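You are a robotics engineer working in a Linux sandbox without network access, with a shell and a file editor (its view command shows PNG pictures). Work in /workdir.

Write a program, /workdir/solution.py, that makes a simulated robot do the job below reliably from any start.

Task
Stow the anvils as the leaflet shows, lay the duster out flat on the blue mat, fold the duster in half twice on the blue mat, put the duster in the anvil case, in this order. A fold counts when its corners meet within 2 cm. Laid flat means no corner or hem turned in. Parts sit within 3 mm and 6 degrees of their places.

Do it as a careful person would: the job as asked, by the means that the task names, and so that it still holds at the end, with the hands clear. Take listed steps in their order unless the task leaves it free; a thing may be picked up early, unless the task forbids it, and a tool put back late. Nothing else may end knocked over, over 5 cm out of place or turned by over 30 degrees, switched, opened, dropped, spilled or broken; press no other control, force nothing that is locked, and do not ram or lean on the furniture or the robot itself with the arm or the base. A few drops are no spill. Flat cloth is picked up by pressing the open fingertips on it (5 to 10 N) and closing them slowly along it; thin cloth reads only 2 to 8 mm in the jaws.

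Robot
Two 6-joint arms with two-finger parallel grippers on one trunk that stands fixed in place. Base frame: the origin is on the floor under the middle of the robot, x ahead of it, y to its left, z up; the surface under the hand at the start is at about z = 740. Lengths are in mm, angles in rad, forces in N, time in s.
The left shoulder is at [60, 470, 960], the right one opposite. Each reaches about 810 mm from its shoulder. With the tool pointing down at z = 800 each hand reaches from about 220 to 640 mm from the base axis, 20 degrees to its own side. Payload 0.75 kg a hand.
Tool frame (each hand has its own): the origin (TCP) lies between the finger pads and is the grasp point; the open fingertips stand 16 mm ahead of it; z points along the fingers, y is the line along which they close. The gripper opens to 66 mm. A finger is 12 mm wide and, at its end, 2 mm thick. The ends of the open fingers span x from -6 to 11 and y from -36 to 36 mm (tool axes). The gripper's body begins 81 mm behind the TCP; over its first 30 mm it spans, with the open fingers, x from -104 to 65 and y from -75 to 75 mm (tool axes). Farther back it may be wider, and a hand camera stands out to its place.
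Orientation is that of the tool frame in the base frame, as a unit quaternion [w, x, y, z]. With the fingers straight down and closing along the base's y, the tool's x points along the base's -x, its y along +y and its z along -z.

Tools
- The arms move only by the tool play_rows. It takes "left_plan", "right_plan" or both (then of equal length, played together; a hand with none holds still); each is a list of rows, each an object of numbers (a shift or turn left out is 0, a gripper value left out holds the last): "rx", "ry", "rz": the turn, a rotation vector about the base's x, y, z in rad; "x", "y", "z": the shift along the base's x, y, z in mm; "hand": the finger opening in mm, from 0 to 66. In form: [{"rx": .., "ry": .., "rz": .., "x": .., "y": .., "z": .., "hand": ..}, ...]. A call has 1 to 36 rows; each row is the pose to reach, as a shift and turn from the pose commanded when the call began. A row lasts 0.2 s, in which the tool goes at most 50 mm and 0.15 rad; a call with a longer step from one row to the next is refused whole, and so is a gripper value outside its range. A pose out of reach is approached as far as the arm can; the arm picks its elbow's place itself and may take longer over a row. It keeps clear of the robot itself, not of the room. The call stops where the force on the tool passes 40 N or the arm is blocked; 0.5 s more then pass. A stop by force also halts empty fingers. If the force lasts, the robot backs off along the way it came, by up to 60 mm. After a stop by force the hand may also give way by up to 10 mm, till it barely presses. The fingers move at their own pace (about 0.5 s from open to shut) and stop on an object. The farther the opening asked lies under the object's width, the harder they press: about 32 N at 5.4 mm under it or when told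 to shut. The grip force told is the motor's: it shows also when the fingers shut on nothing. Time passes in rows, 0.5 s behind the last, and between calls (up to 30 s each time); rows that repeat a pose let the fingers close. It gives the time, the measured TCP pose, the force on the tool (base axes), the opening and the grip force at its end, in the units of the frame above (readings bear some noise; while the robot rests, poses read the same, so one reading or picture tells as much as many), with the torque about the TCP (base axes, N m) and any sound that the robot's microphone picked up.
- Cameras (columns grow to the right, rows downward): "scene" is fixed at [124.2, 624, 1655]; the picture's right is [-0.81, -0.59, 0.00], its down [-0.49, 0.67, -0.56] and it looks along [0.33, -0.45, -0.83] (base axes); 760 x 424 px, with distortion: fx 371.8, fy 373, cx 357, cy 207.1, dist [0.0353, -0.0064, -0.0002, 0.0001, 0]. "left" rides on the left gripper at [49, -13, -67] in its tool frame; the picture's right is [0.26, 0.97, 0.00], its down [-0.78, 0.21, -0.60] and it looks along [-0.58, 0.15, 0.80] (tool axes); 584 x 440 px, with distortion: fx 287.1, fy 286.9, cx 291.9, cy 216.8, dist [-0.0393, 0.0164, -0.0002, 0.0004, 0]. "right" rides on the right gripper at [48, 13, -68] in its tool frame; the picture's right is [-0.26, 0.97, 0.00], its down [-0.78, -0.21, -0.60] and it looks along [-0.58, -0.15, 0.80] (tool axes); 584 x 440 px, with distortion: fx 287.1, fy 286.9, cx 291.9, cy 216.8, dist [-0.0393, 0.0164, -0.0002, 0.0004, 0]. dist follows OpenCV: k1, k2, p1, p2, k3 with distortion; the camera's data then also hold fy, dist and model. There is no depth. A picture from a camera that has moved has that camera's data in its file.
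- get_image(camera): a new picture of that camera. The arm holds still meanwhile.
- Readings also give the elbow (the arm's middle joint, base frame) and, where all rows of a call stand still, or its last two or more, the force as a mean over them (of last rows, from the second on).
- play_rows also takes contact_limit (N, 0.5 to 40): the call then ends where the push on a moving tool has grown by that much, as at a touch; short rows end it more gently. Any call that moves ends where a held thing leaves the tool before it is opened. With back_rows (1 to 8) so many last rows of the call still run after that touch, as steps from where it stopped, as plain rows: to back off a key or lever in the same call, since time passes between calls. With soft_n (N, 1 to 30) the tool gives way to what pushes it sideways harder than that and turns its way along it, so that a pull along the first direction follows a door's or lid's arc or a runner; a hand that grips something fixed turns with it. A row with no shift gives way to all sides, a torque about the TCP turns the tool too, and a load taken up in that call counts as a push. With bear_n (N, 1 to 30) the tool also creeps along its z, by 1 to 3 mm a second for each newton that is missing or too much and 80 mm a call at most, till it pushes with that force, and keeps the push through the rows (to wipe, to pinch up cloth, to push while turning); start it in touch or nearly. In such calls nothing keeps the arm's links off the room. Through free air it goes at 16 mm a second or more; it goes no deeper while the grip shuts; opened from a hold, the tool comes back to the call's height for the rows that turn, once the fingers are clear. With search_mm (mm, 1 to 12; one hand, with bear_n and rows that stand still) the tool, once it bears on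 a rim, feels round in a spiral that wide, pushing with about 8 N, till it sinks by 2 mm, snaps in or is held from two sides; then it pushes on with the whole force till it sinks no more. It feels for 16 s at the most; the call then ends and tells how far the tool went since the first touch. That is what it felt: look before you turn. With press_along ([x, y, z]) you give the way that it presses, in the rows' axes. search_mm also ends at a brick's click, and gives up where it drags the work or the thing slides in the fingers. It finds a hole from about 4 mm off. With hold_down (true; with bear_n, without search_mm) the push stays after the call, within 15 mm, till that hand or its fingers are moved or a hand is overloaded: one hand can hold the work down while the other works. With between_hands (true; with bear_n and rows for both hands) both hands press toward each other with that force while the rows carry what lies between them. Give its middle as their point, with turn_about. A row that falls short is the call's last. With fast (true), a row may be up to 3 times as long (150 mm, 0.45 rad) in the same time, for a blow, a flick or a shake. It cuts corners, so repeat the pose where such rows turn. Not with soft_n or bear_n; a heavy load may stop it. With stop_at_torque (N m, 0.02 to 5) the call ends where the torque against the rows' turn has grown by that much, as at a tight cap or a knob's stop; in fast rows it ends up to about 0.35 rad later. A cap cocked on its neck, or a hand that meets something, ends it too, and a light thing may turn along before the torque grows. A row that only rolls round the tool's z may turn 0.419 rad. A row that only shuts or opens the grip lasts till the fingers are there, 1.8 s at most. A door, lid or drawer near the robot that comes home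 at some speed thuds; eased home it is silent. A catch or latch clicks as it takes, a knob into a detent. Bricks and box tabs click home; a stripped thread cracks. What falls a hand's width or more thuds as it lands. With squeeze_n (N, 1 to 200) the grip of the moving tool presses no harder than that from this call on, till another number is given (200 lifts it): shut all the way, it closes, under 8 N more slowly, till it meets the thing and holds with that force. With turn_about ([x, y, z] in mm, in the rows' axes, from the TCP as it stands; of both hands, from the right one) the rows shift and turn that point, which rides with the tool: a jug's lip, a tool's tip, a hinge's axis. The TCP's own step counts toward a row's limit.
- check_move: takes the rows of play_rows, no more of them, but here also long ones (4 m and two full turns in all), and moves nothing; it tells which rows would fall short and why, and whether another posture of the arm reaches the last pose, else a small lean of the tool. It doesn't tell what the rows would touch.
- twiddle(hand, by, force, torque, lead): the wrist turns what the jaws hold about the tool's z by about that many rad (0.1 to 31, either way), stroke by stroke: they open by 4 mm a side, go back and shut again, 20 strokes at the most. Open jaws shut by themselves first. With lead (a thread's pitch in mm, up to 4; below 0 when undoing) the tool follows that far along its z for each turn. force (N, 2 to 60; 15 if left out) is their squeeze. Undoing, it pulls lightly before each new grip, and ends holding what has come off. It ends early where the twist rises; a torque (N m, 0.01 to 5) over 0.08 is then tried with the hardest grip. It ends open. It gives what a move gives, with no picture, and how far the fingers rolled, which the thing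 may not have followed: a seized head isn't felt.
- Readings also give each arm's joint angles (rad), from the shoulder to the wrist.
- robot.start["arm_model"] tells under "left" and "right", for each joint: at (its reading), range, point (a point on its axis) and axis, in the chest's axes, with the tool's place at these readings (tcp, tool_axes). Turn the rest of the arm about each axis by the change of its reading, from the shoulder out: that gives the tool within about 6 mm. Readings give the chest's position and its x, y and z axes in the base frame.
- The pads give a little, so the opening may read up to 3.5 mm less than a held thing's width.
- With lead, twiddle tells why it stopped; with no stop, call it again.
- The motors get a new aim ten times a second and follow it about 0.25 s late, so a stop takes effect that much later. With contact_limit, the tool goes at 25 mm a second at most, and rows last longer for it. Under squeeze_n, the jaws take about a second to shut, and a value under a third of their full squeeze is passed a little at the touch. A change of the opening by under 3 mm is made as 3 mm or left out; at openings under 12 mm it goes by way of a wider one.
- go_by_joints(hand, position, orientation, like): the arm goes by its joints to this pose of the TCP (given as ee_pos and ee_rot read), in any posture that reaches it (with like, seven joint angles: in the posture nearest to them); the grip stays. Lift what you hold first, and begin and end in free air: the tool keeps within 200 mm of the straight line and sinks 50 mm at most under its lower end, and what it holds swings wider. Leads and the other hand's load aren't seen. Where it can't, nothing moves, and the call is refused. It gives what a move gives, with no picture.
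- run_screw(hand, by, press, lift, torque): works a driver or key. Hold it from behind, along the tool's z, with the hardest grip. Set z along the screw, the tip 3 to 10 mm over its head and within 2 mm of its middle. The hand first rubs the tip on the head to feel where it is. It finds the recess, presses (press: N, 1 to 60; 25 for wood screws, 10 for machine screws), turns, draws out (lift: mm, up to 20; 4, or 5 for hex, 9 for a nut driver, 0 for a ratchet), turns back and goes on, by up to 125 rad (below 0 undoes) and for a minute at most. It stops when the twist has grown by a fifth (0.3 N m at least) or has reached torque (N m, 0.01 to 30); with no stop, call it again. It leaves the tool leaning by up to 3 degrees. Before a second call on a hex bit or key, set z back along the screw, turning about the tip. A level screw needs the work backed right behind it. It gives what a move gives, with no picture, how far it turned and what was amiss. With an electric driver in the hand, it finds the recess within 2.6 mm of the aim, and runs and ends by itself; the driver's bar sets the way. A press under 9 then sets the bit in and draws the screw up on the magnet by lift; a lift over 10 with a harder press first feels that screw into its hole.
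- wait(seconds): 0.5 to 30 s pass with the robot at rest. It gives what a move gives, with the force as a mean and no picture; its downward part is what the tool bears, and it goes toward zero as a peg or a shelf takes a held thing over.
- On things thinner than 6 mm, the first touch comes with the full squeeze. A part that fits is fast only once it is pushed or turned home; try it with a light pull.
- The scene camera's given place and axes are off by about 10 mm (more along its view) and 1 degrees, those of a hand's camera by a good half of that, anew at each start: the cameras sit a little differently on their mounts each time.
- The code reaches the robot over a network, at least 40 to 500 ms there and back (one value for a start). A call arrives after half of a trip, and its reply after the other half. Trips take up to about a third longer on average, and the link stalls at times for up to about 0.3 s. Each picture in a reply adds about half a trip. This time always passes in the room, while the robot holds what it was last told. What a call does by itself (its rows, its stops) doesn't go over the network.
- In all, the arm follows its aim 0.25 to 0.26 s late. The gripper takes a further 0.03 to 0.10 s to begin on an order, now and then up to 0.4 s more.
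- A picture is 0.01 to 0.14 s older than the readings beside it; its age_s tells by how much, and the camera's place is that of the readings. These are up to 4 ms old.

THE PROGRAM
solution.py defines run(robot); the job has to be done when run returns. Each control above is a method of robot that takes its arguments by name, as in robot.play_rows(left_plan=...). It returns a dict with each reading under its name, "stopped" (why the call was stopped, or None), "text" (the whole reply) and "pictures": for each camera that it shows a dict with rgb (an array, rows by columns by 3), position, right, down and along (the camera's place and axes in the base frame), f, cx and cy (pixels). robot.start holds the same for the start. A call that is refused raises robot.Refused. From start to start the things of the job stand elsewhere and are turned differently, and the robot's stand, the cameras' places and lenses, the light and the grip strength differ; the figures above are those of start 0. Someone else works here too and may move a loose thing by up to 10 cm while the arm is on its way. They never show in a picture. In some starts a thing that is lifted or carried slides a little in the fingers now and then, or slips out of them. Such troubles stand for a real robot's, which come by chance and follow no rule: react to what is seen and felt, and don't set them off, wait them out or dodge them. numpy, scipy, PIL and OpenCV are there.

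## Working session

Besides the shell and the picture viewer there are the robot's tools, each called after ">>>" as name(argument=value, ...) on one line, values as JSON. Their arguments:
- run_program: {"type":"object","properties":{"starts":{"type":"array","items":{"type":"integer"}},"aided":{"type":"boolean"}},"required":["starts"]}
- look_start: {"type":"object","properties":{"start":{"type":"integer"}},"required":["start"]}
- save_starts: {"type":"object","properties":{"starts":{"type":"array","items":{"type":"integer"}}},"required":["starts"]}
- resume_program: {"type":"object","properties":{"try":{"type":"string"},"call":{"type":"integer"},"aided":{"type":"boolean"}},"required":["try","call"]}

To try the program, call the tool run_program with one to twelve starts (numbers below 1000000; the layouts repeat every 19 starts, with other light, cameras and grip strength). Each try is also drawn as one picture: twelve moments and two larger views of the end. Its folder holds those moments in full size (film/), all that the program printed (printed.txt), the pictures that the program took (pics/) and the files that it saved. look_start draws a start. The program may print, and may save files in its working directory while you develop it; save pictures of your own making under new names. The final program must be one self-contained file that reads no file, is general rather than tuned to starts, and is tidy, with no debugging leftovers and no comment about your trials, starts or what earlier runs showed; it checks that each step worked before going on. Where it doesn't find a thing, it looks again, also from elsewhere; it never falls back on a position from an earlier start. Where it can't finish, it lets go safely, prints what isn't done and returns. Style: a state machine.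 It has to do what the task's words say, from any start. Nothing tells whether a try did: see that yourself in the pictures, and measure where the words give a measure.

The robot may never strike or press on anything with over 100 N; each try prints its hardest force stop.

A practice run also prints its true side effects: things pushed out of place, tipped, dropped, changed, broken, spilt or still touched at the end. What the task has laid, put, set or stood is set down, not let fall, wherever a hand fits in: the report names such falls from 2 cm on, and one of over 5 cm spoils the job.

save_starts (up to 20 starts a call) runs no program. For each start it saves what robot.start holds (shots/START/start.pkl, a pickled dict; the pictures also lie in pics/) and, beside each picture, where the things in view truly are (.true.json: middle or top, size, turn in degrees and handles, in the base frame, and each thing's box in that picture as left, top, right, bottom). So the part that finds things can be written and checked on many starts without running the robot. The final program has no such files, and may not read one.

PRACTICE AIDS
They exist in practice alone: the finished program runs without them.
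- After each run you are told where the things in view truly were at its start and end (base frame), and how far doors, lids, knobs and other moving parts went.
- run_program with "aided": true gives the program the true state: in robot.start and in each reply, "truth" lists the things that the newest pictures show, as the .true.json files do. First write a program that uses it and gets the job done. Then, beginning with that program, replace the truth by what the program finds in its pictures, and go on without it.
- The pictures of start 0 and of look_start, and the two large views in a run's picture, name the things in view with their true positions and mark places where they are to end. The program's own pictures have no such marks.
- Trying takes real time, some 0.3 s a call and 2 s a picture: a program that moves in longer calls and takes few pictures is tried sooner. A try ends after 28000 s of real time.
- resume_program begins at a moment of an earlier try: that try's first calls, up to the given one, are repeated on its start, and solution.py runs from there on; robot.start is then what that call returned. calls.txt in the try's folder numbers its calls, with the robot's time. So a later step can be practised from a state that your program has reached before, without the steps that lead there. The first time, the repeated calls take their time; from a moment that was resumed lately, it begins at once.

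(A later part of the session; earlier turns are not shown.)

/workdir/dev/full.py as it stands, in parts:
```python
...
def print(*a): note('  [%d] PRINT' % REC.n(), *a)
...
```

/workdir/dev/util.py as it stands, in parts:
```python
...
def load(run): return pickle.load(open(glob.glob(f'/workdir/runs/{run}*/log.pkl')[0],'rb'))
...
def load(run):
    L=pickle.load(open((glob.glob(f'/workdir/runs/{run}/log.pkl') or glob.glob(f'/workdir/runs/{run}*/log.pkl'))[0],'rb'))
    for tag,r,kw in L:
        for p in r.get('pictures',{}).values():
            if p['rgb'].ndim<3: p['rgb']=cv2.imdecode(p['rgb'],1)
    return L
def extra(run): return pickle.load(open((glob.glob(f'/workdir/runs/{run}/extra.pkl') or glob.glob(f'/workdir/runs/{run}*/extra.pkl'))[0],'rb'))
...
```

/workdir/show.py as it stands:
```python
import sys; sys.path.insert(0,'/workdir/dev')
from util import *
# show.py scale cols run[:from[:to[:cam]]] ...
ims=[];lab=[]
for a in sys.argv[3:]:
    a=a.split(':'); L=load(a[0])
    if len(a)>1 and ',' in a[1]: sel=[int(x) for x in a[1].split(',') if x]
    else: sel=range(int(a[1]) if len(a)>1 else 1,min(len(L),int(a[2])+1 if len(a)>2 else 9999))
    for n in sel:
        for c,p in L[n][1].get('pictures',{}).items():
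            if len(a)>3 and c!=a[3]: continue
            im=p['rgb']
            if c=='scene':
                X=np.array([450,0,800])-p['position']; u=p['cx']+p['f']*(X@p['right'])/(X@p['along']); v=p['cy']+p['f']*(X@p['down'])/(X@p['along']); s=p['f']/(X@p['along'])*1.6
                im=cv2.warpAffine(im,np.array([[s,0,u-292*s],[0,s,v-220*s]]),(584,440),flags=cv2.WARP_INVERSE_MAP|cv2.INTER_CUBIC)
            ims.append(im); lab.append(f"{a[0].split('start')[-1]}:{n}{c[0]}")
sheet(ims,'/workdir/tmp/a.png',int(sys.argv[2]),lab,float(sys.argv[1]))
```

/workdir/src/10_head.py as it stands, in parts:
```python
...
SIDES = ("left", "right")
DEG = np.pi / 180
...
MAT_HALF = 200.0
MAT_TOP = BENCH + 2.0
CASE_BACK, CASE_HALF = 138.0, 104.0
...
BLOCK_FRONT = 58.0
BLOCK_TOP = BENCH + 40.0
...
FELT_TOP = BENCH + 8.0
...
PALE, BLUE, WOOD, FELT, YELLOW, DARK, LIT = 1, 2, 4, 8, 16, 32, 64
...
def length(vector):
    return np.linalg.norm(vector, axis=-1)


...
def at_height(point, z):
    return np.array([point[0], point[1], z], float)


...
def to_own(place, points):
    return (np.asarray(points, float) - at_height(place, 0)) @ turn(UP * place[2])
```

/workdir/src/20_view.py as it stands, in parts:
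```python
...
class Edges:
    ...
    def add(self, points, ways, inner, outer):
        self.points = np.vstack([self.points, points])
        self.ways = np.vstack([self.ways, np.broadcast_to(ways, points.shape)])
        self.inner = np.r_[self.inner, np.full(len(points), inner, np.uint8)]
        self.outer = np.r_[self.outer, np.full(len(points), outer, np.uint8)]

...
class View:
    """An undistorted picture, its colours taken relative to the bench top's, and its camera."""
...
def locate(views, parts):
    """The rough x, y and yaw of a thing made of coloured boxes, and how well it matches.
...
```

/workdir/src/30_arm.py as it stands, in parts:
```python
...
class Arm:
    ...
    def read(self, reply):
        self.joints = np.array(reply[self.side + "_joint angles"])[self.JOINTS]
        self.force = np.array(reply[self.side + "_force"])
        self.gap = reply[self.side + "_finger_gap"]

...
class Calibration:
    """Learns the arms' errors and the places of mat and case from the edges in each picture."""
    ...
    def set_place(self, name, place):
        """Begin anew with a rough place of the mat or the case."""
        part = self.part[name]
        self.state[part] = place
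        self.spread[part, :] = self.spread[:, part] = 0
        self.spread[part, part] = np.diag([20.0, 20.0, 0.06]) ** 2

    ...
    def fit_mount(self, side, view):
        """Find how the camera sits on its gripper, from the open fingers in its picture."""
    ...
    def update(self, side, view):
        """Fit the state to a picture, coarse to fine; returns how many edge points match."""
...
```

```bash
cd /workdir; cat > tmp/q.py <<'E'
import sys; sys.path.insert(0,'/workdir/dev')
from util import *
for d in sorted(glob.glob('/workdir/runs/051*')):
    d=d.split('/')[-1]
    X=extra(d); L=load(d)
    T={}
    for t,rr,kk in L:
        for o in rr.get('truth') or []:
            if 'centre' in o: T.setdefault(o['name'],o)
    ks=[k for k in X if isinstance(k,str) and k.startswith('check_')]
    c=T.get('anvil case',{})
    print(d, c.get('centre'), c.get('yaw'), [X[k]['state'][-6:].round(2).tolist()[3:] for k in (ks[0],ks[-2])])
E
python tmp/q.py; sed -n 1,129p src/30_arm.py
```

```text
051_start12 [525.0, 195.0, 760.0] -90.0 [[528.51, 194.97, 0.0], [528.58, 195.99, 0.0]]
051_start14 [525.0, 195.0, 760.0] -90.0 [[523.97, 197.18, 0.0], [524.14, 197.25, 0.0]]
051_start16 [525.0, 295.0, 760.0] -90.0 [[529.04, 292.31, -0.0], [529.8, 293.15, -0.0]]
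051_start22 [525.0, 395.0, 760.0] -90.0 [[441.21, 390.22, -0.02], [442.46, 390.54, -0.01]]
051_start24 [525.0, 195.0, 760.0] -90.0 [[525.4, 197.11, 0.01], [525.57, 197.36, 0.0]]
051_start25 [525.0, 195.0, 760.0] -90.0 [[527.08, 193.29, -0.0], [527.29, 193.37, -0.0]]
051_start3 [525.0, 395.0, 760.0] -90.0 [[520.66, 393.85, -0.0], [520.67, 393.39, -0.0]]
051_start31 [525.0, 195.0, 760.0] -90.0 [[529.98, 193.14, -0.0], [530.25, 194.1, -0.0]]
051_start33 [525.0, 195.0, 760.0] -90.0 [[524.06, 198.31, 0.0], [523.17, 197.62, 0.0]]
051_start35 [525.0, 295.0, 760.0] -90.0 [[527.2, 291.37, -0.01], [527.74, 291.98, -0.01]]
051_start5 [525.0, 195.0, 760.0] -90.0 [[523.99, 194.32, 0.0], [524.84, 195.88, 0.0]]
051_start6 [525.0, 195.0, 760.0] -90.0 [[526.27, 191.83, -0.0], [527.03, 192.5, -0.0]]
# ---------------------------------------------------------------- the arms


class Arm:
    """One arm's kinematics, as read and as it truly is."""

    JOINTS = [0, 1, 3, 4, 5, 6]
    # From the shoulder to the wrist with the elbow still bent, and from there to the fingertips.
    REACH, HAND = 588.0, 215.7
    # Spread of the errors: joint zeros, tool shift and turn, base shift and turn, two links.
    SPREAD = np.r_[
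        0.01, 0.01, 0.01, 0.045, 0.045, 0.05, [1.0] * 3, [0.005] * 3,
        6.0, 4.0, 4.0, 0.006, 0.008, 0.01, 0.8, 0.8,
    ]  # fmt: skip
    # How far each joint gives under gravity (rad per N m), and how far friction makes it trail.
    SAG = np.array([0.0, 2.75, 2.5, 25.0, 8.0, 0.0]) * 1e-3
    DRAG = np.array([3.0, 2.7, 8.0, 3.0, 3.5, 3.0]) * 1e-3
    DRAG_BY_LOAD = np.array([0.0, 1.67, 0.0, 0.0, 0.0, 0.0]) * 1e-3
    # What the joints' friction adds to the upward force that is read on the way down.
    FRICTION = 3.5

    def __init__(self, side, start, errors):
        model = start["arm_model"][side]
        chest = np.round(start["chest position"])
        self.side = side
        self.sign = 1 if side == "left" else -1
        self.errors = errors
        self.zero = np.array(model["at"])[self.JOINTS]
        self.limits = np.array(model["range"])[self.JOINTS]
        self.pivots = np.array(model["point"])[self.JOINTS] + chest
        self.axles = unit(np.array(model["axis"])[self.JOINTS])
        self.tcp = np.array(model["tcp"]) + chest
        self.tool = turn(turn_of(np.array(model["tool_axes"]).T))
        self.shoulder = self.pivots[1]
        self.read(start)
        self.lose_aim()

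    def read(self, reply):
        self.joints = np.array(reply[self.side + "_joint angles"])[self.JOINTS]
        self.force = np.array(reply[self.side + "_force"])
        self.gap = reply[self.side + "_finger_gap"]

    def lose_aim(self):
        """Take the measured pose for the commanded one, as the robot does after a stop."""
        self.goal = self.joints.copy()
        self.way = np.zeros(6)
        self.press = 0.0
        self.aim = self.chain(self.joints)[:2]
        self.aim_known = False

    def chain(self, joints):
        """The tool's place and axes and each joint's pivot and axle, without errors."""
        axes, shift, pivots, axles = np.eye(3), np.zeros(3), [], []
        for pivot, axle, angle in zip(self.pivots, self.axles, joints - self.zero):
            pivots.append(axes @ pivot + shift)
            axles.append(axes @ axle)
            axes = axes @ turn(axle * angle)
            shift = pivots[-1] - axes @ pivot
        return axes @ self.tcp + shift, axes @ self.tool, np.array(pivots), np.array(axles)

    def true_chain(self, joints):
        errors = self.errors
        place, axes, pivots, axles = self.chain(joints + errors[:6])
        links = unit(pivots[[2, 4]] - pivots[[1, 2]])
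        place = place + errors[18:20] @ links + axes @ errors[6:9]
        lean = turn(errors[15:18])
        shift = self.shoulder + errors[12:15] - lean @ self.shoulder
        axes = lean @ axes @ turn(errors[9:12])
        return lean @ place + shift, axes, pivots @ lean.T + shift, axles @ lean.T

    def pose(self, joints=None):
        """Where the tool truly is, at the present or at given readings."""
        return self.true_chain(self.joints if joints is None else joints)[:2]

    def tip(self):
        place, axes = self.pose()
        return place + axes @ TIP

    def body(self, joints, gap, as_read=False):
        """The centres and radii of balls that stand for the gripper and the arm."""
        place, axes, pivots, _ = self.chain(joints) if as_read else self.true_chain(joints)
        own = [box_points(*box) for box in GRIPPER_BOXES]
        for sign in (-1, 1):
            tip = TIP + (0, sign * gap / 2, 0)
            own += [np.linspace(tip, (x, sign * (gap / 2 + 42), -78), 8) for x in (-36, 15)]
        gripper = np.vstack(own) @ axes.T + place
        links = np.linspace(pivots[[1, 2]], pivots[[2, 4]], 12).reshape(-1, 3)[6:]
        return np.vstack([gripper, links]), np.repeat([0.0, 36.0], [len(gripper), len(links)])

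    def error_slopes(self, point):
        """How each error shifts a point that rides on the tool, and turns the tool."""
        place, axes, pivots, axles = self.true_chain(self.joints)

        def about(ways, centre):
            return np.c_[np.cross(ways, point - centre), ways]

        def along(ways):
            return np.c_[ways, np.zeros_like(ways)]

        links = unit(pivots[[2, 4]] - pivots[[1, 2]])
        return np.vstack(
            [about(axles, pivots), along(axes.T), about(axes.T, place), along(np.eye(3)),
             about(np.eye(3), self.shoulder), along(links)]
        ).T  # fmt: skip

    def bearing(self, point):
        return heading(np.asarray(point)[:2] - self.shoulder[:2])

    def distance(self, point):
        return length(np.asarray(point)[:2] - self.shoulder[:2])

    def spare(self, point, axes):
        """How much reach is left with the fingertips at a point; a low wrist reaches less far."""
        wrist = point - self.HAND * axes[:, 2] - self.shoulder - self.errors[12:15]
        return self.REACH + 0.3 * min(wrist[2], 0) - length(wrist)

    def tip_pose(self, point, axes):
        """The tool's pose with its fingertips at a point, leaning out as far as the reach needs."""
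        swing = unit(np.cross(axes[:, 2], point - self.shoulder))
        leans = np.linspace(0, 54 * DEG, 10)
        spares = [self.spare(point, turn(swing * lean) @ axes) for lean in leans]
        axes = turn(swing * np.interp(0, np.maximum.accumulate(spares), leans)) @ axes
        return point + UP * 5 * abs(axes[2, 0]) - axes @ TIP, axes

    def solve(self, place, axes, seed=None):
        """The readings at which the tool truly has this pose, or None if it is out of reach."""
        if seed is None:
            swing = self.bearing(place)
            roll = wrap(heading(np.cross(axes[:, 1], UP)) - swing)
```

```bash
cd /workdir; cat src/20_view.py; ls shots | tr '\n' ' '; cat dev/util.py
```

```text
# ---------------------------------------------------------------- pictures


def sample(image, pixels, mode=cv2.INTER_LINEAR):
    """An image's values at a two-dimensional array of pixels."""
    pixels = np.clip(pixels, -999, 2999).astype(np.float32)
    return cv2.remap(image, pixels[..., 0], pixels[..., 1], mode)


def weights(misses, spread):
    """Least-squares weights that fade for outliers and allow for neighbours that err alike."""
    return 0.25 / spread**2 / (1 + (misses / (1.8 * spread)) ** 2) ** 2


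class Edges:
    """Points on a model's edges, with the colour classes on their left and right."""

    def __init__(self):
        self.points = np.zeros((0, 3))
        self.ways = np.zeros((0, 3))
        self.inner = np.zeros(0, np.uint8)
        self.outer = np.zeros(0, np.uint8)

    def add(self, points, ways, inner, outer):
        self.points = np.vstack([self.points, points])
        self.ways = np.vstack([self.ways, np.broadcast_to(ways, points.shape)])
        self.inner = np.r_[self.inner, np.full(len(points), inner, np.uint8)]
        self.outer = np.r_[self.outer, np.full(len(points), outer, np.uint8)]

    def add_line(self, start, end, inner, outer, step=8.0, margin=4.0):
        start, end = np.asarray(start, float), np.asarray(end, float)
        way = unit(end - start)
        count = int(length(end - start) / step)
        self.add(np.linspace(start + way * margin, end - way * margin, count), way, inner, outer)


class View:
    """An undistorted picture, its colours taken relative to the bench top's, and its camera."""

    def __init__(self, picture, white=None):
        self.focal = np.array([picture["f"], picture.get("fy", picture["f"])])
        self.centre = np.array([picture["cx"], picture["cy"]])
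        self.size = np.array(picture["rgb"].shape[1::-1])
        lens = np.vstack([np.c_[np.diag(self.focal), self.centre], [0, 0, 1]])
        maps = cv2.initUndistortRectifyMap(
            lens, np.array(picture.get("dist", np.zeros(5))), None, lens, self.size, cv2.CV_32FC1
        )
        rgb = cv2.remap(picture["rgb"], *maps, cv2.INTER_LINEAR, borderMode=cv2.BORDER_REPLICATE)
        self.place = np.array(picture["position"], float)
        self.axes = turn(turn_of(np.c_[picture["right"], picture["down"], picture["along"]]))
        self.pixels = np.dstack(np.meshgrid(*map(np.arange, self.size))).astype(float)
        self.fingers = np.zeros(rgb.shape[:2], bool)
        self.tool = None
        self.grains = {}

        sharp = rgb.astype(np.float32) + 4
        soft = cv2.GaussianBlur(sharp, (0, 0), 1.0)
        self.white = self.bench_colour(soft) if white is None else white
        self.colour = sharp / self.white
        soft /= self.white
        red = np.log(soft[..., 0] / soft[..., 1])
        blue = np.log(soft[..., 2] / soft[..., 1])
        self.light = light = soft.max(axis=2)
        self.classes = np.zeros(light.shape, np.uint8)
        for bit, mask in (
            (PALE, (abs(red) < 0.1) & (abs(blue) < 0.16) & (light > 0.45)),
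            (BLUE, (red < -0.2) & (blue > 0.26) & (light > 0.35)),
            (WOOD, (red > 0.14) & (blue < -0.12) & (blue > -2.2 * red) & (light > 0.15)),
            (FELT, (red < -0.11) & (blue < 0.15) & (blue > -0.25) & (light > 0.15) & (light < 0.8)),
            (YELLOW, (blue < -0.3) & (blue < -2.4 * red) & (red > -0.1) & (light > 0.35)),
            (DARK, light < 0.36),
            (LIT, light >= 0.36),
        ):
            self.classes[mask] |= bit

    def bench_colour(self, rgb):
        """The colour of the palest large surface where the bench is."""
        ground = self.ground(self.pixels, BENCH)
        near = (length(ground - at_height(self.place, BENCH)) < 450) & (ground[..., 0] < 700)
        colours = rgb[near] if near.sum() > 5000 else rgb.reshape(-1, 3)
        paleness = colours.min(axis=1)
        return np.median(colours[paleness > 0.8 * np.percentile(paleness, 97)], axis=0)

    def has(self, bits):
        return (self.classes & bits) > 0

    @cached_property
    def scenery(self):
        """The pixels of the fingers and of straight edges too long to be an anvil's."""
        mask = self.fingers.astype(np.uint8)
        for channel in (0, 2):
            grey = np.uint8(np.clip(200 * np.sqrt(self.colour[..., channel]), 0, 255))
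            lines = cv2.createLineSegmentDetector().detect(grey)[0]
            for ends in np.reshape([] if lines is None else lines, (-1, 2, 2)):
                if length(np.subtract(*self.ground(ends, WALL_TOP))) > 36:
                    cv2.line(mask, *ends.round().astype(int).tolist(), 1, 5)
        return mask > 0

    def grain(self, step):
        """Each pixel's edge strength (0 to 1) at its doubled heading, for a search in such steps."""
        blur = 0.75 * 2 ** (min(max(round(2 * np.log2(step)), 0), 5) / 2.5)
        if blur not in self.grains:
            image = cv2.GaussianBlur(np.sqrt(self.colour), (0, 0), blur)
            down, across = np.gradient(image * np.float32(blur), axis=(0, 1))
            power = (down**2 + across**2).sum(axis=2)
            peak = ndimage.maximum_filter(power, 1 + 2 * round(2 * blur))
            grain = np.dstack([(down**2 - across**2).sum(axis=2), -2 * (down * across).sum(axis=2)])
            shading = ndimage.grey_opening(power, 3 + 2 * round(2 * blur))
            floor = 0.008**2 + 3 * np.median(power) + 6 * shading
            grain *= (~self.scenery / np.sqrt((power + floor) * (peak + floor)))[..., None]
            self.grains[blur] = grain.astype(np.float32)
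        return self.grains[blur]

    def project(self, points):
        own = (np.asarray(points, float) - self.place) @ self.axes
        pixels = own[..., :2] / np.maximum(own[..., 2:], 1.0) * self.focal + self.centre
        return np.where(own[..., 2:] > 15, pixels, -999.0)

    def ground(self, pixels, z):
        """Where the rays through pixels meet the level z."""
        flat = (np.asarray(pixels, float) - self.centre) / self.focal
        rays = flat @ self.axes[:, :2].T + self.axes[:, 2]
        return self.place + rays * (z - self.place[2]) / np.minimum(rays[..., 2:], -1e-3)

    def shows(self, pixels, margin=4):
        """Which pixels lie in the picture and off the fingers."""
        inside = ((pixels > margin) & (pixels < self.size - 1 - margin)).all(axis=-1)
        column, row = np.moveaxis(np.clip(pixels, 0, self.size - 1).round().astype(int), -1, 0)
        return inside & ~self.fingers[row, column]

    def slopes(self, points, normals):
        """How far each point's pixel goes along its normal for a shift of the point."""
        own = (points - self.place) @ self.axes
        scaled = normals * self.focal / own[:, 2:]
        return np.c_[scaled, -(scaled * own[:, :2]).sum(axis=1) / own[:, 2]] @ self.axes.T

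    def find(self, edges, reach):
        """Seek the edges across their way: which were found, their pixels and their normals."""
        pixels = self.project(edges.points)
        along = unit(self.project(edges.points + edges.ways) - pixels)
        normals = np.c_[-along[:, 1], along[:, 0]]
        steps = np.arange(-reach - 4, reach + 5)
        lines = pixels[:, None] + normals[:, None] * steps[:, None]
        classes = sample(self.classes, lines, cv2.INTER_NEAREST)
        colours = sample(self.colour, lines)

        def beside(values, by):
            return values[:, 4 + by : len(steps) - 4 + by]

        inner = beside(classes, -3) & edges.inner[:, None] > 0
        if reach <= 8:
            shade = beside(colours, -3)[..., 0] < 0.62 * beside(colours, 3)[..., 0]
            inner |= (edges.inner == 0)[:, None] & shade
        outer = classes & edges.outer[:, None] > 0
        change = unit(beside(colours, 3) - beside(colours, -3))
        steepness = ((beside(colours, 1) - beside(colours, -1)) * change).sum(axis=2)
        fits = inner & beside(outer, 3) & beside(outer, 4) & self.shows(beside(lines, 0))
        steepness[~fits] = 0
        best = steepness.argmax(axis=1)
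        each = np.arange(len(best))
        window = colours[each[:, None], best[:, None] + np.arange(1, 8)]
        rise = np.maximum(np.diff((window * change[each, best][:, None]).sum(axis=2)), 0) ** 2
        shift = best - reach + rise @ np.arange(-2.5, 3) / (rise.sum(axis=1) + 1e-9)
        found = steepness[each, best] > 0.02
        return found, (pixels + normals * shift[:, None])[found], normals[found]

    def misses(self, points, pixels, normals):
        """Misses of found edges, their slopes by the points and by the camera's shift and turn."""
        slopes = self.slopes(points, normals)
        misses = ((pixels - self.project(points)) * normals).sum(axis=1)
        return misses, slopes, -np.c_[slopes, np.cross(points - self.place, slopes)]


def finger_edges(gap):
    """The outline of the fingers as their camera sees it, in the tool frame."""
    edges = Edges()
    for sign in (-1, 1):
        for line in (
            [(-17.0, 4.25, -30.0), (-1.0, 0.0, 16.0)],
            [(-1.0, 0.0, 16.0), (9.0, 0.0, 15.9)],
            [(8.8, 2.0, 16.0), (16.3, 16.9, -20.0)],
        ):
            ends = ((np.array(line) + [0, gap / 2, 0]) * [1, sign, 1])[::-sign]
            edges.add_line(*ends, DARK, LIT, step=1.5, margin=2.0)
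    return edges


def finger_mask(view, gap):
    """The pixels that the fingers hide."""
    corners = np.array(
        [(-1, 0, 16), (9, 0, 16), (9, 2, 16), (-1, 2, 16), (-38, 10, -90), (19.5, 23, -35),
         (19.5, 4.7, -35), (-38, 45, -90), (12, 45, -60)], float
    )  # fmt: skip
    place, axes = view.tool
    mask = np.zeros(view.light.shape, np.uint8)
    for sign in (-1, 1):
        pixels = view.project(((corners + [0, gap / 2, 0]) * [1, sign, 1]) @ axes.T + place)
        pixels = pixels[pixels[:, 0] != -999]
        cv2.fillConvexPoly(mask, cv2.convexHull(pixels.round().astype(np.int32)), 1)
    return cv2.dilate(mask, np.ones((9, 9), np.uint8)) > 0


def sides_of(front, back, half):
    corners = [(front, -half), (back, -half), (back, half), (front, half)]
    return list(zip(corners, corners[1:] + corners[:1]))


def faces(side, eye):
    """Whether a rectangle's side turns its outside to the eye."""
    (x0, y0), (x1, y1) = side
    return (y1 - y0) * (eye[0] - x0) > (x1 - x0) * (eye[1] - y0)


def mat_edges(eye):
    """The mat's outline as seen from the eye, both in the mat's frame."""
    edges = Edges()
    for side in sides_of(-MAT_HALF, MAT_HALF, MAT_HALF):
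        z = BENCH if faces(side, eye) else MAT_TOP
        edges.add_line((*side[0], z), (*side[1], z), BLUE, PALE)
    return edges


def case_edges(eye, holes):
    """The outlines of the case, its felt and its empty holes, in the case's frame."""
    edges = Edges()
    tray = sides_of(-CASE_BACK, BLOCK_FRONT, CASE_HALF)
    block = sides_of(BLOCK_FRONT, CASE_BACK, CASE_HALF)
    for sides, top in ((tray[:1] + tray[2:], WALL_TOP), (block[:3], BLOCK_TOP)):
        for side in sides:
            z = BENCH if faces(side, eye) else top
            edges.add_line((*side[0], z), (*side[1], z), WOOD, PALE | BLUE)
    rim = sides_of(CASE_WALL - CASE_BACK, BLOCK_FRONT, CASE_HALF - CASE_WALL)
    felt = sides_of(CASE_WALL - CASE_BACK + 1.3, BLOCK_FRONT - 2.4, CASE_HALF - CASE_WALL - 1.2)
    for side, low, top in zip(rim, felt, (WALL_TOP, BLOCK_TOP, WALL_TOP, WALL_TOP)):
        side, z = (side, top) if faces(side, eye) else (low, FELT_TOP)
        edges.add_line((*side[0], z), (*side[1], z), FELT, WOOD)
    ring = np.array([toward(angle) for angle in np.arange(20) * np.pi / 10])
    for name in holes:
        centre = (HOLE_X, HOLE_Y[name], BLOCK_TOP - 1)
        edges.add(centre + ring * HOLE_RADIUS, np.cross(UP, ring), 0, WOOD)
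    return edges


def locate(views, parts):
    """The rough x, y and yaw of a thing made of coloured boxes, and how well it matches.

    Each part is a colour class, a height and the box's front, back and half width.
    """
    cell = 6.0
    grid = np.dstack(np.meshgrid(np.arange(-600, 600, cell), np.arange(-600, 600, cell), [0.0]))
    best = (0.0, None)
    for yaw in np.arange(-30, 31, 5) * DEG:
        ground = to_base((450, 100, yaw), grid)
        score = (ground[..., 0] > 300) * (1 - 0.15 * abs(yaw))
        for bit, z, front, back, half in parts:
            votes = np.zeros(grid.shape[:2], np.float32)
            for view in views:
                seen = sample(view.classes, view.project(ground + UP * z), cv2.INTER_NEAREST)
                votes += 1.0 * (seen & bit > 0) - 1.0 * (seen & ((PALE | BLUE | WOOD) & ~bit) > 0)
            box = (round((back - front) / cell), round(2 * half / cell))
            votes = np.roll(cv2.blur(votes, box), -round((front + back) / 2 / cell), axis=1)
            score *= np.maximum(votes, 0) ** (1 / len(parts))
        if score.max() > best[0]:
            best = (score.max(), np.r_[ground.reshape(-1, 3)[score.argmax(), :2], yaw])
    return best[1], best[0]


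0 1 10 11 12 13 14 15 16 17 18 19 2 20 21 22 23 24 25 26 27 28 29 3 30 31 32 33 34 35 36 37 38 4 5 6 7 8 9 import pickle,cv2,numpy as np,glob,json,sys
def load(run): return pickle.load(open(glob.glob(f'/workdir/runs/{run}*/log.pkl')[0],'rb'))
def pics(log,cam=None):
    out=[]
    for tag,r,cmd in log:
        for c,p in r.get('pictures',{}).items():
            if cam in(None,c): out.append((tag,c,p,r))
    return out
def sheet(ims,name,cols=3,labels=None,scale=1):
    ims=[cv2.resize(np.ascontiguousarray(i),None,fx=scale,fy=scale,interpolation=cv2.INTER_CUBIC if scale>1 else cv2.INTER_AREA) for i in ims]
    h=max(i.shape[0] for i in ims); w=max(i.shape[1] for i in ims)
    rows=(len(ims)+cols-1)//cols
    S=np.zeros((rows*h,cols*w,3),np.uint8)
    for k,i in enumerate(ims):
        if i.ndim==2: i=np.dstack([i]*3)
        y,x=k//cols*h,k%cols*w
        S[y:y+i.shape[0],x:x+i.shape[1]]=i[:,:,::-1]
        cv2.putText(S,str(labels[k] if labels else k),(x+5,y+18),0,0.55,(255,0,255),2)
    cv2.imwrite(name,S)
def load(run):
    L=pickle.load(open((glob.glob(f'/workdir/runs/{run}/log.pkl') or glob.glob(f'/workdir/runs/{run}*/log.pkl'))[0],'rb'))
    for tag,r,kw in L:
        for p in r.get('pictures',{}).values():
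            if p['rgb'].ndim<3: p['rgb']=cv2.imdecode(p['rgb'],1)
    return L
def extra(run): return pickle.load(open((glob.glob(f'/workdir/runs/{run}/extra.pkl') or glob.glob(f'/workdir/runs/{run}*/extra.pkl'))[0],'rb'))
def source(g):
    exec(''.join(open(f).read() for f in sorted(glob.glob('/workdir/src/*.py'))),g)
    np.set_printoptions(precision=1,suppress=True,linewidth=200)
    def view_of(L,X,n):
        x=X[n]; v=g['View'](L[n][1]['pictures'][x['side']],x['white']); v.place,v.axes,v.tool=x['place'],x['axes'],x['tool']; v.fingers=g['finger_mask'](v,x['gap']); v.mat=x['state'][40:43]; v.case=x['state'][43:]
        T={}
        for t,r,k in L[:n+1]:
            for o in r.get('truth') or []: T[o['name']]=o
        v.truth=T; v.mine=lambda p: g['to_base'](v.mat,np.array(p,float)-[*T['blue mat']['top'][:2],0])
        return v
    g['view_of']=view_of

import os
if os.path.exists('/workdir/tmp/a.png'): os.remove('/workdir/tmp/a.png')
```

```bash
cd /workdir; python show.py 0.62 4 051_start22:0:12; cat > tmp/q.py <<'E'
import sys; sys.path.insert(0,'/workdir/dev')
import pickle,glob,numpy as np,json
g={}
exec(''.join(open(f).read() for f in sorted(glob.glob('/workdir/src/*.py'))),g); globals().update(g)
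np.set_printoptions(precision=2,suppress=True)
for s in range(39):
    st=pickle.load(open(f'/workdir/shots/{s}/start.pkl','rb'))
    views={n:View(p) for n,p in st['pictures'].items()}
    c=Calibration(st)
    for side in SIDES: c.fit_mount(side,views[side])
    mat = [(BLUE, MAT_TOP, -MAT_HALF, MAT_HALF, MAT_HALF)]
    case = [(FELT, FELT_TOP, -130, 56, 95), (WOOD, BLOCK_TOP, BLOCK_FRONT, CASE_BACK, CASE_HALF)]
    o=[]
    for name,parts in (('mat',mat),('case',case)):
        p,sc=locate(views.values(),parts); c.set_place(name,p); o+=[p,round(sc,2)]
    m=[c.update(side,views[side]) for side in SIDES]
    d=to_own(c.mat,at_height(c.case,0))[:2]-(40,320)
    d0=(o[2]-o[0])[:2]-(40,320)
    if length(d)>8 or length(d0)>25: print(s,*o,m,d.round(),[round(c.mounts[k][2],2) for k in SIDES])
E
python tmp/q.py
```

```text
1 [474. -20.   0.] 1.16 [522. 328.   0.] 1.52 [231, 205] [0. 1.] [np.float64(0.87), np.float64(0.98)]
2 [474. -26.   0.] 1.47 [522. 268.   0.] 1.03 [248, 159] [0. 1.] [np.float64(0.87), np.float64(0.95)]
7 [456.  16.   0.] 1.56 [510. 310.   0.] 0.95 [227, 75] [-10.   2.] [np.float64(0.83), np.float64(0.99)]
9 [474. -38.   0.] 1.38 [539.51 296.95  -0.09] 0.98 [259, 142] [-0.  0.] [np.float64(0.89), np.float64(0.91)]
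10 [510. -38.   0.] 0.91 [497.97 308.98   0.09] 0.9 [297, 153] [0. 1.] [np.float64(0.9), np.float64(1.0)]
12 [ 480. -122.    0.] 1.75 [522. 226.   0.] 1.42 [320, 155] [0. 0.] [np.float64(0.95), np.float64(0.99)]
19 [468.  -2.   0.] 1.24 [534. 340.   0.] 1.34 [228, 134] [-0.  1.] [np.float64(0.81), np.float64(1.0)]
20 [468. -26.   0.] 1.64 [552. 304.   0.] 1.07 [286, 173] [0. 0.] [np.float64(0.97), np.float64(0.84)]
21 [498.27 -36.73  -0.09] 1.16 [534. 280.   0.] 1.09 [244, 89] [-17.   1.] [np.float64(0.88), np.float64(1.0)]
22 [438.  64.   0.] 1.04 [468. 388.   0.] 0.44 [104, 42] [-36.   1.] [np.float64(0.9), np.float64(1.0)]
27 [ 498. -152.    0.] 1.55 [522. 196.   0.] 1.23 [291, 145] [0. 1.] [np.float64(0.98), np.float64(1.0)]
37 [486. -38.   0.] 1.53 [529.12 315.93  -0.09] 0.98 [308, 137] [1. 0.] [np.float64(0.9), np.float64(1.0)]
```

View /workdir/tmp/a.png

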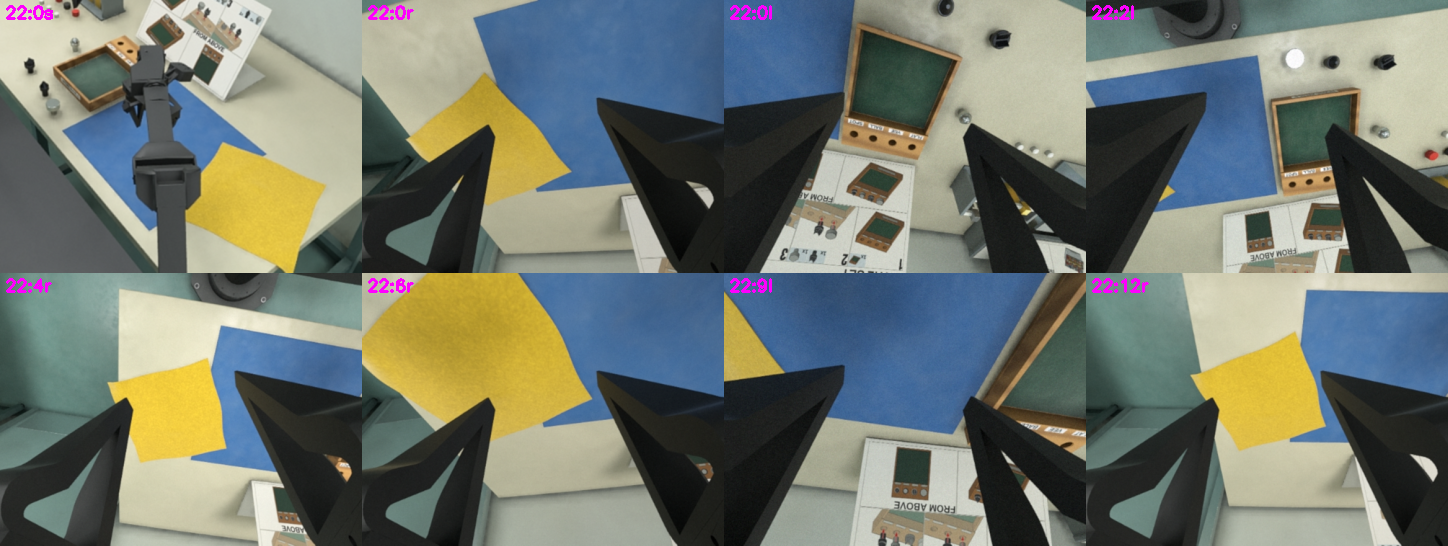

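```bash
cd /workdir; cat > tmp/q.py <<'E'
import sys; sys.path.insert(0,'/workdir/dev')
from util import *
import time
g={}
exec(''.join(open(f).read() for f in sorted(glob.glob('/workdir/src/*.py'))),g); globals().update(g)
np.set_printoptions(precision=2,suppress=True,linewidth=200)
P=np.array([[pickle.load(open(f'/workdir/shots/{s}/start.pkl','rb'))[k+'_ee_pos'] for k in SIDES] for s in range(39)])
print(P.min(0),P.max(0))
mat = [(BLUE, MAT_TOP, -MAT_HALF, MAT_HALF, MAT_HALF)]
case = [(FELT, FELT_TOP, -130, 56, 95), (WOOD, BLOCK_TOP, BLOCK_FRONT, CASE_BACK, CASE_HALF)]
seen=set(); D={}
for d in sorted(glob.glob('/workdir/runs/0[45]*'))[::-1]:
    d=d.split('/')[-1]; s=d.split('start')[-1]
    if s in seen or not glob.glob(f'/workdir/runs/{d}/log.pkl'): continue
    L=pickle.load(open(f'/workdir/runs/{d}/log.pkl','rb'))[:10]
    if len(L)<10 or L[0][1]['clock']>1 or 'left' not in L[2][1].get('pictures',{}): continue
    seen.add(s)
    for tag,r,kw in L:
        for p in r.get('pictures',{}).values():
            if p['rgb'].ndim<3: p['rgb']=cv2.imdecode(p['rgb'],1)
    D[s]=L
pickle.dump(D,open('/workdir/tmp/bear.pkl','wb'))
for s,L in D.items():
    st=L[0][1]; views={n:View(p) for n,p in st['pictures'].items()}
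    c=Calibration(st)
    for side in SIDES: c.fit_mount(side,views[side])
    m=[]
    for n in range(1,10):
        r=L[n][1]
        if 'left_joint angles' in r:
            for a in c.arms.values(): a.read(r)
        for side,p in r.get('pictures',{}).items():
            v=View(p,views[side].white)
            if not m:
                o=[]
                for name,parts in (('mat',mat),('case',case)):
                    p,sc=locate([v],parts); c.set_place(name,p); o+=[p[:2].round(),round(sc,2)]
            m.append(c.update(side,v))
    d=to_own(c.mat,at_height(c.case,0))[:2]-(40,320)
    print(s,*o,m,d.round(1),c.mat[:2].round(),c.state[[3,4,5,23,24,25]]/DEG)
E
python tmp/q.py
```

```text
[[ 266.2  109.9  958.8]
 [ 271.6 -208.8  957.3]] [[ 431.6  436.5 1090. ]
 [ 369.9   23.7 1088. ]]
6 [ 458. -148.] 0.44 [523. 172.] 0.77 [381, 121, 47, 162] [-0.2  0.6] [ 483. -133.] [-0.11 -0.48  4.43 -0.34 -0.95 -1.01]
5 [ 462. -134.] 0.42 [498. 190.] 0.74 [375, 116, 53, 153] [0.2 0.4] [ 483. -126.] [-3.11 -0.37  0.03 -2.3  -0.1  -4.29]
35 [458. -15.] 0.43 [529. 310.] 0.82 [370, 106, 35, 137] [0.3 0.4] [483. -28.] [ 1.15 -0.7   2.35 -0.18 -0.25  2.6 ]
33 [ 456. -146.] 0.44 [498. 172.] 0.7 [351, 132, 51, 160] [0.5 0.3] [ 481. -126.] [-3.04  0.21  1.55 -1.82  0.04 -0.78]
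31 [503. -88.] 0.41 [522. 239.] 0.82 [397, 125, 51, 151] [0.2 1.2] [ 491. -121.] [ 0.89 -1.84 -5.59 -0.13 -1.12  0.86]
3 [492.  58.] 0.71 [541. 381.] 0.65 [327, 94, 23, 106] [0.5 0.7] [480.  71.] [-0.27  1.23  1.13 -0.47  1.92 -2.57]
25 [ 459. -136.] 0.4 [530. 183.] 0.76 [375, 134, 40, 159] [0.1 0.6] [ 483. -131.] [-0.18 -0.31  4.19 -0.48 -1.11 -0.65]
24 [ 468. -140.] 0.47 [492. 184.] 0.7 [350, 114, 51, 147] [-0.2  0.6] [ 484. -127.] [-2.51 -0.26 -0.19 -2.5  -0.18 -4.05]
22 [498.  58.] 0.68 [552. 382.] 0.68 [334, 89, 20, 129] [0.4 0.5] [483.  71.] [-0.2   0.78  1.65 -0.82  1.44 -2.64]
16 [474. -14.] 0.46 [529. 310.] 0.78 [379, 113, 37, 151] [-0.2  0.4] [486. -29.] [ 1.23 -1.24  2.02 -0.08 -0.24  2.48]
14 [ 462. -140.] 0.41 [498. 178.] 0.72 [375, 128, 64, 157] [0.3 0.4] [ 482. -125.] [-3.14  0.14  1.51 -1.82  0.13 -1.04]
12 [503. -88.] 0.44 [528. 239.] 0.81 [379, 125, 60, 166] [-0.2  1.1] [ 494. -121.] [ 0.85 -2.22 -5.53 -0.23 -1.27  0.73]
9 [475. -23.] 0.49 [545. 296.] 0.83 [340, 106, 39, 125] [0.2 0.3] [483. -33.] [ 2.49 -0.18  2.96 -1.99  0.49 -2.14]
2 [474. -62.] 0.54 [510. 262.] 0.69 [351, 114, 38, 144] [0.4 0.2] [479. -24.] [-3.42  2.9   0.85 -1.48  0.52  0.44]
17 [504. -20.] 0.58 [534. 310.] 0.74 [326, 134, 61, 174] [-0.1  0.2] [488. -24.] [ 0.09 -0.06 -2.6   1.02 -0.67  1.6 ]
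13 [468. -80.] 0.49 [516. 244.] 0.77 [366, 143, 52, 154] [0.3 0.4] [481. -76.] [-1.3  -0.83  0.98  0.33  1.24 -3.97]
11 [474.  -8.] 0.64 [522. 316.] 0.62 [342, 111, 48, 134] [0.4 0.5] [484.  27.] [-3.03  1.22  2.63  0.4  -0.57  3.11]
0 [498.  34.] 0.63 [558. 358.] 0.68 [346, 98, 28, 116] [0.1 0.3] [485.  21.] [ 3.06  1.34  0.24 -2.29 -0.93  1.05]
8 [ 486. -116.] 0.44 [522. 214.] 0.79 [390, 140, 55, 160] [0.  0.4] [ 491. -123.] [-1.15 -1.99 -0.7   1.39 -1.83  4.89]
1 [522.  16.] 0.54 [576. 340.] 0.83 [330, 145, 66, 152] [0.4 0.3] [491. -27.] [ 4.74  0.07 -3.04 -2.84 -1.07 -2.08]
4 [486. -26.] 0.51 [540. 298.] 0.81 [351, 122, 48, 151] [-0.   0.2] [480. -32.] [ 1.05  0.05  0.76 -1.28  2.32 -3.75]
```

```bash
cd /workdir; python show.py 0.68 4 051_start5:110:121:left 051_start3:110:122:left 051_start33:95:108:left 051_start35:105:118:left
```

```text
(no output)
```

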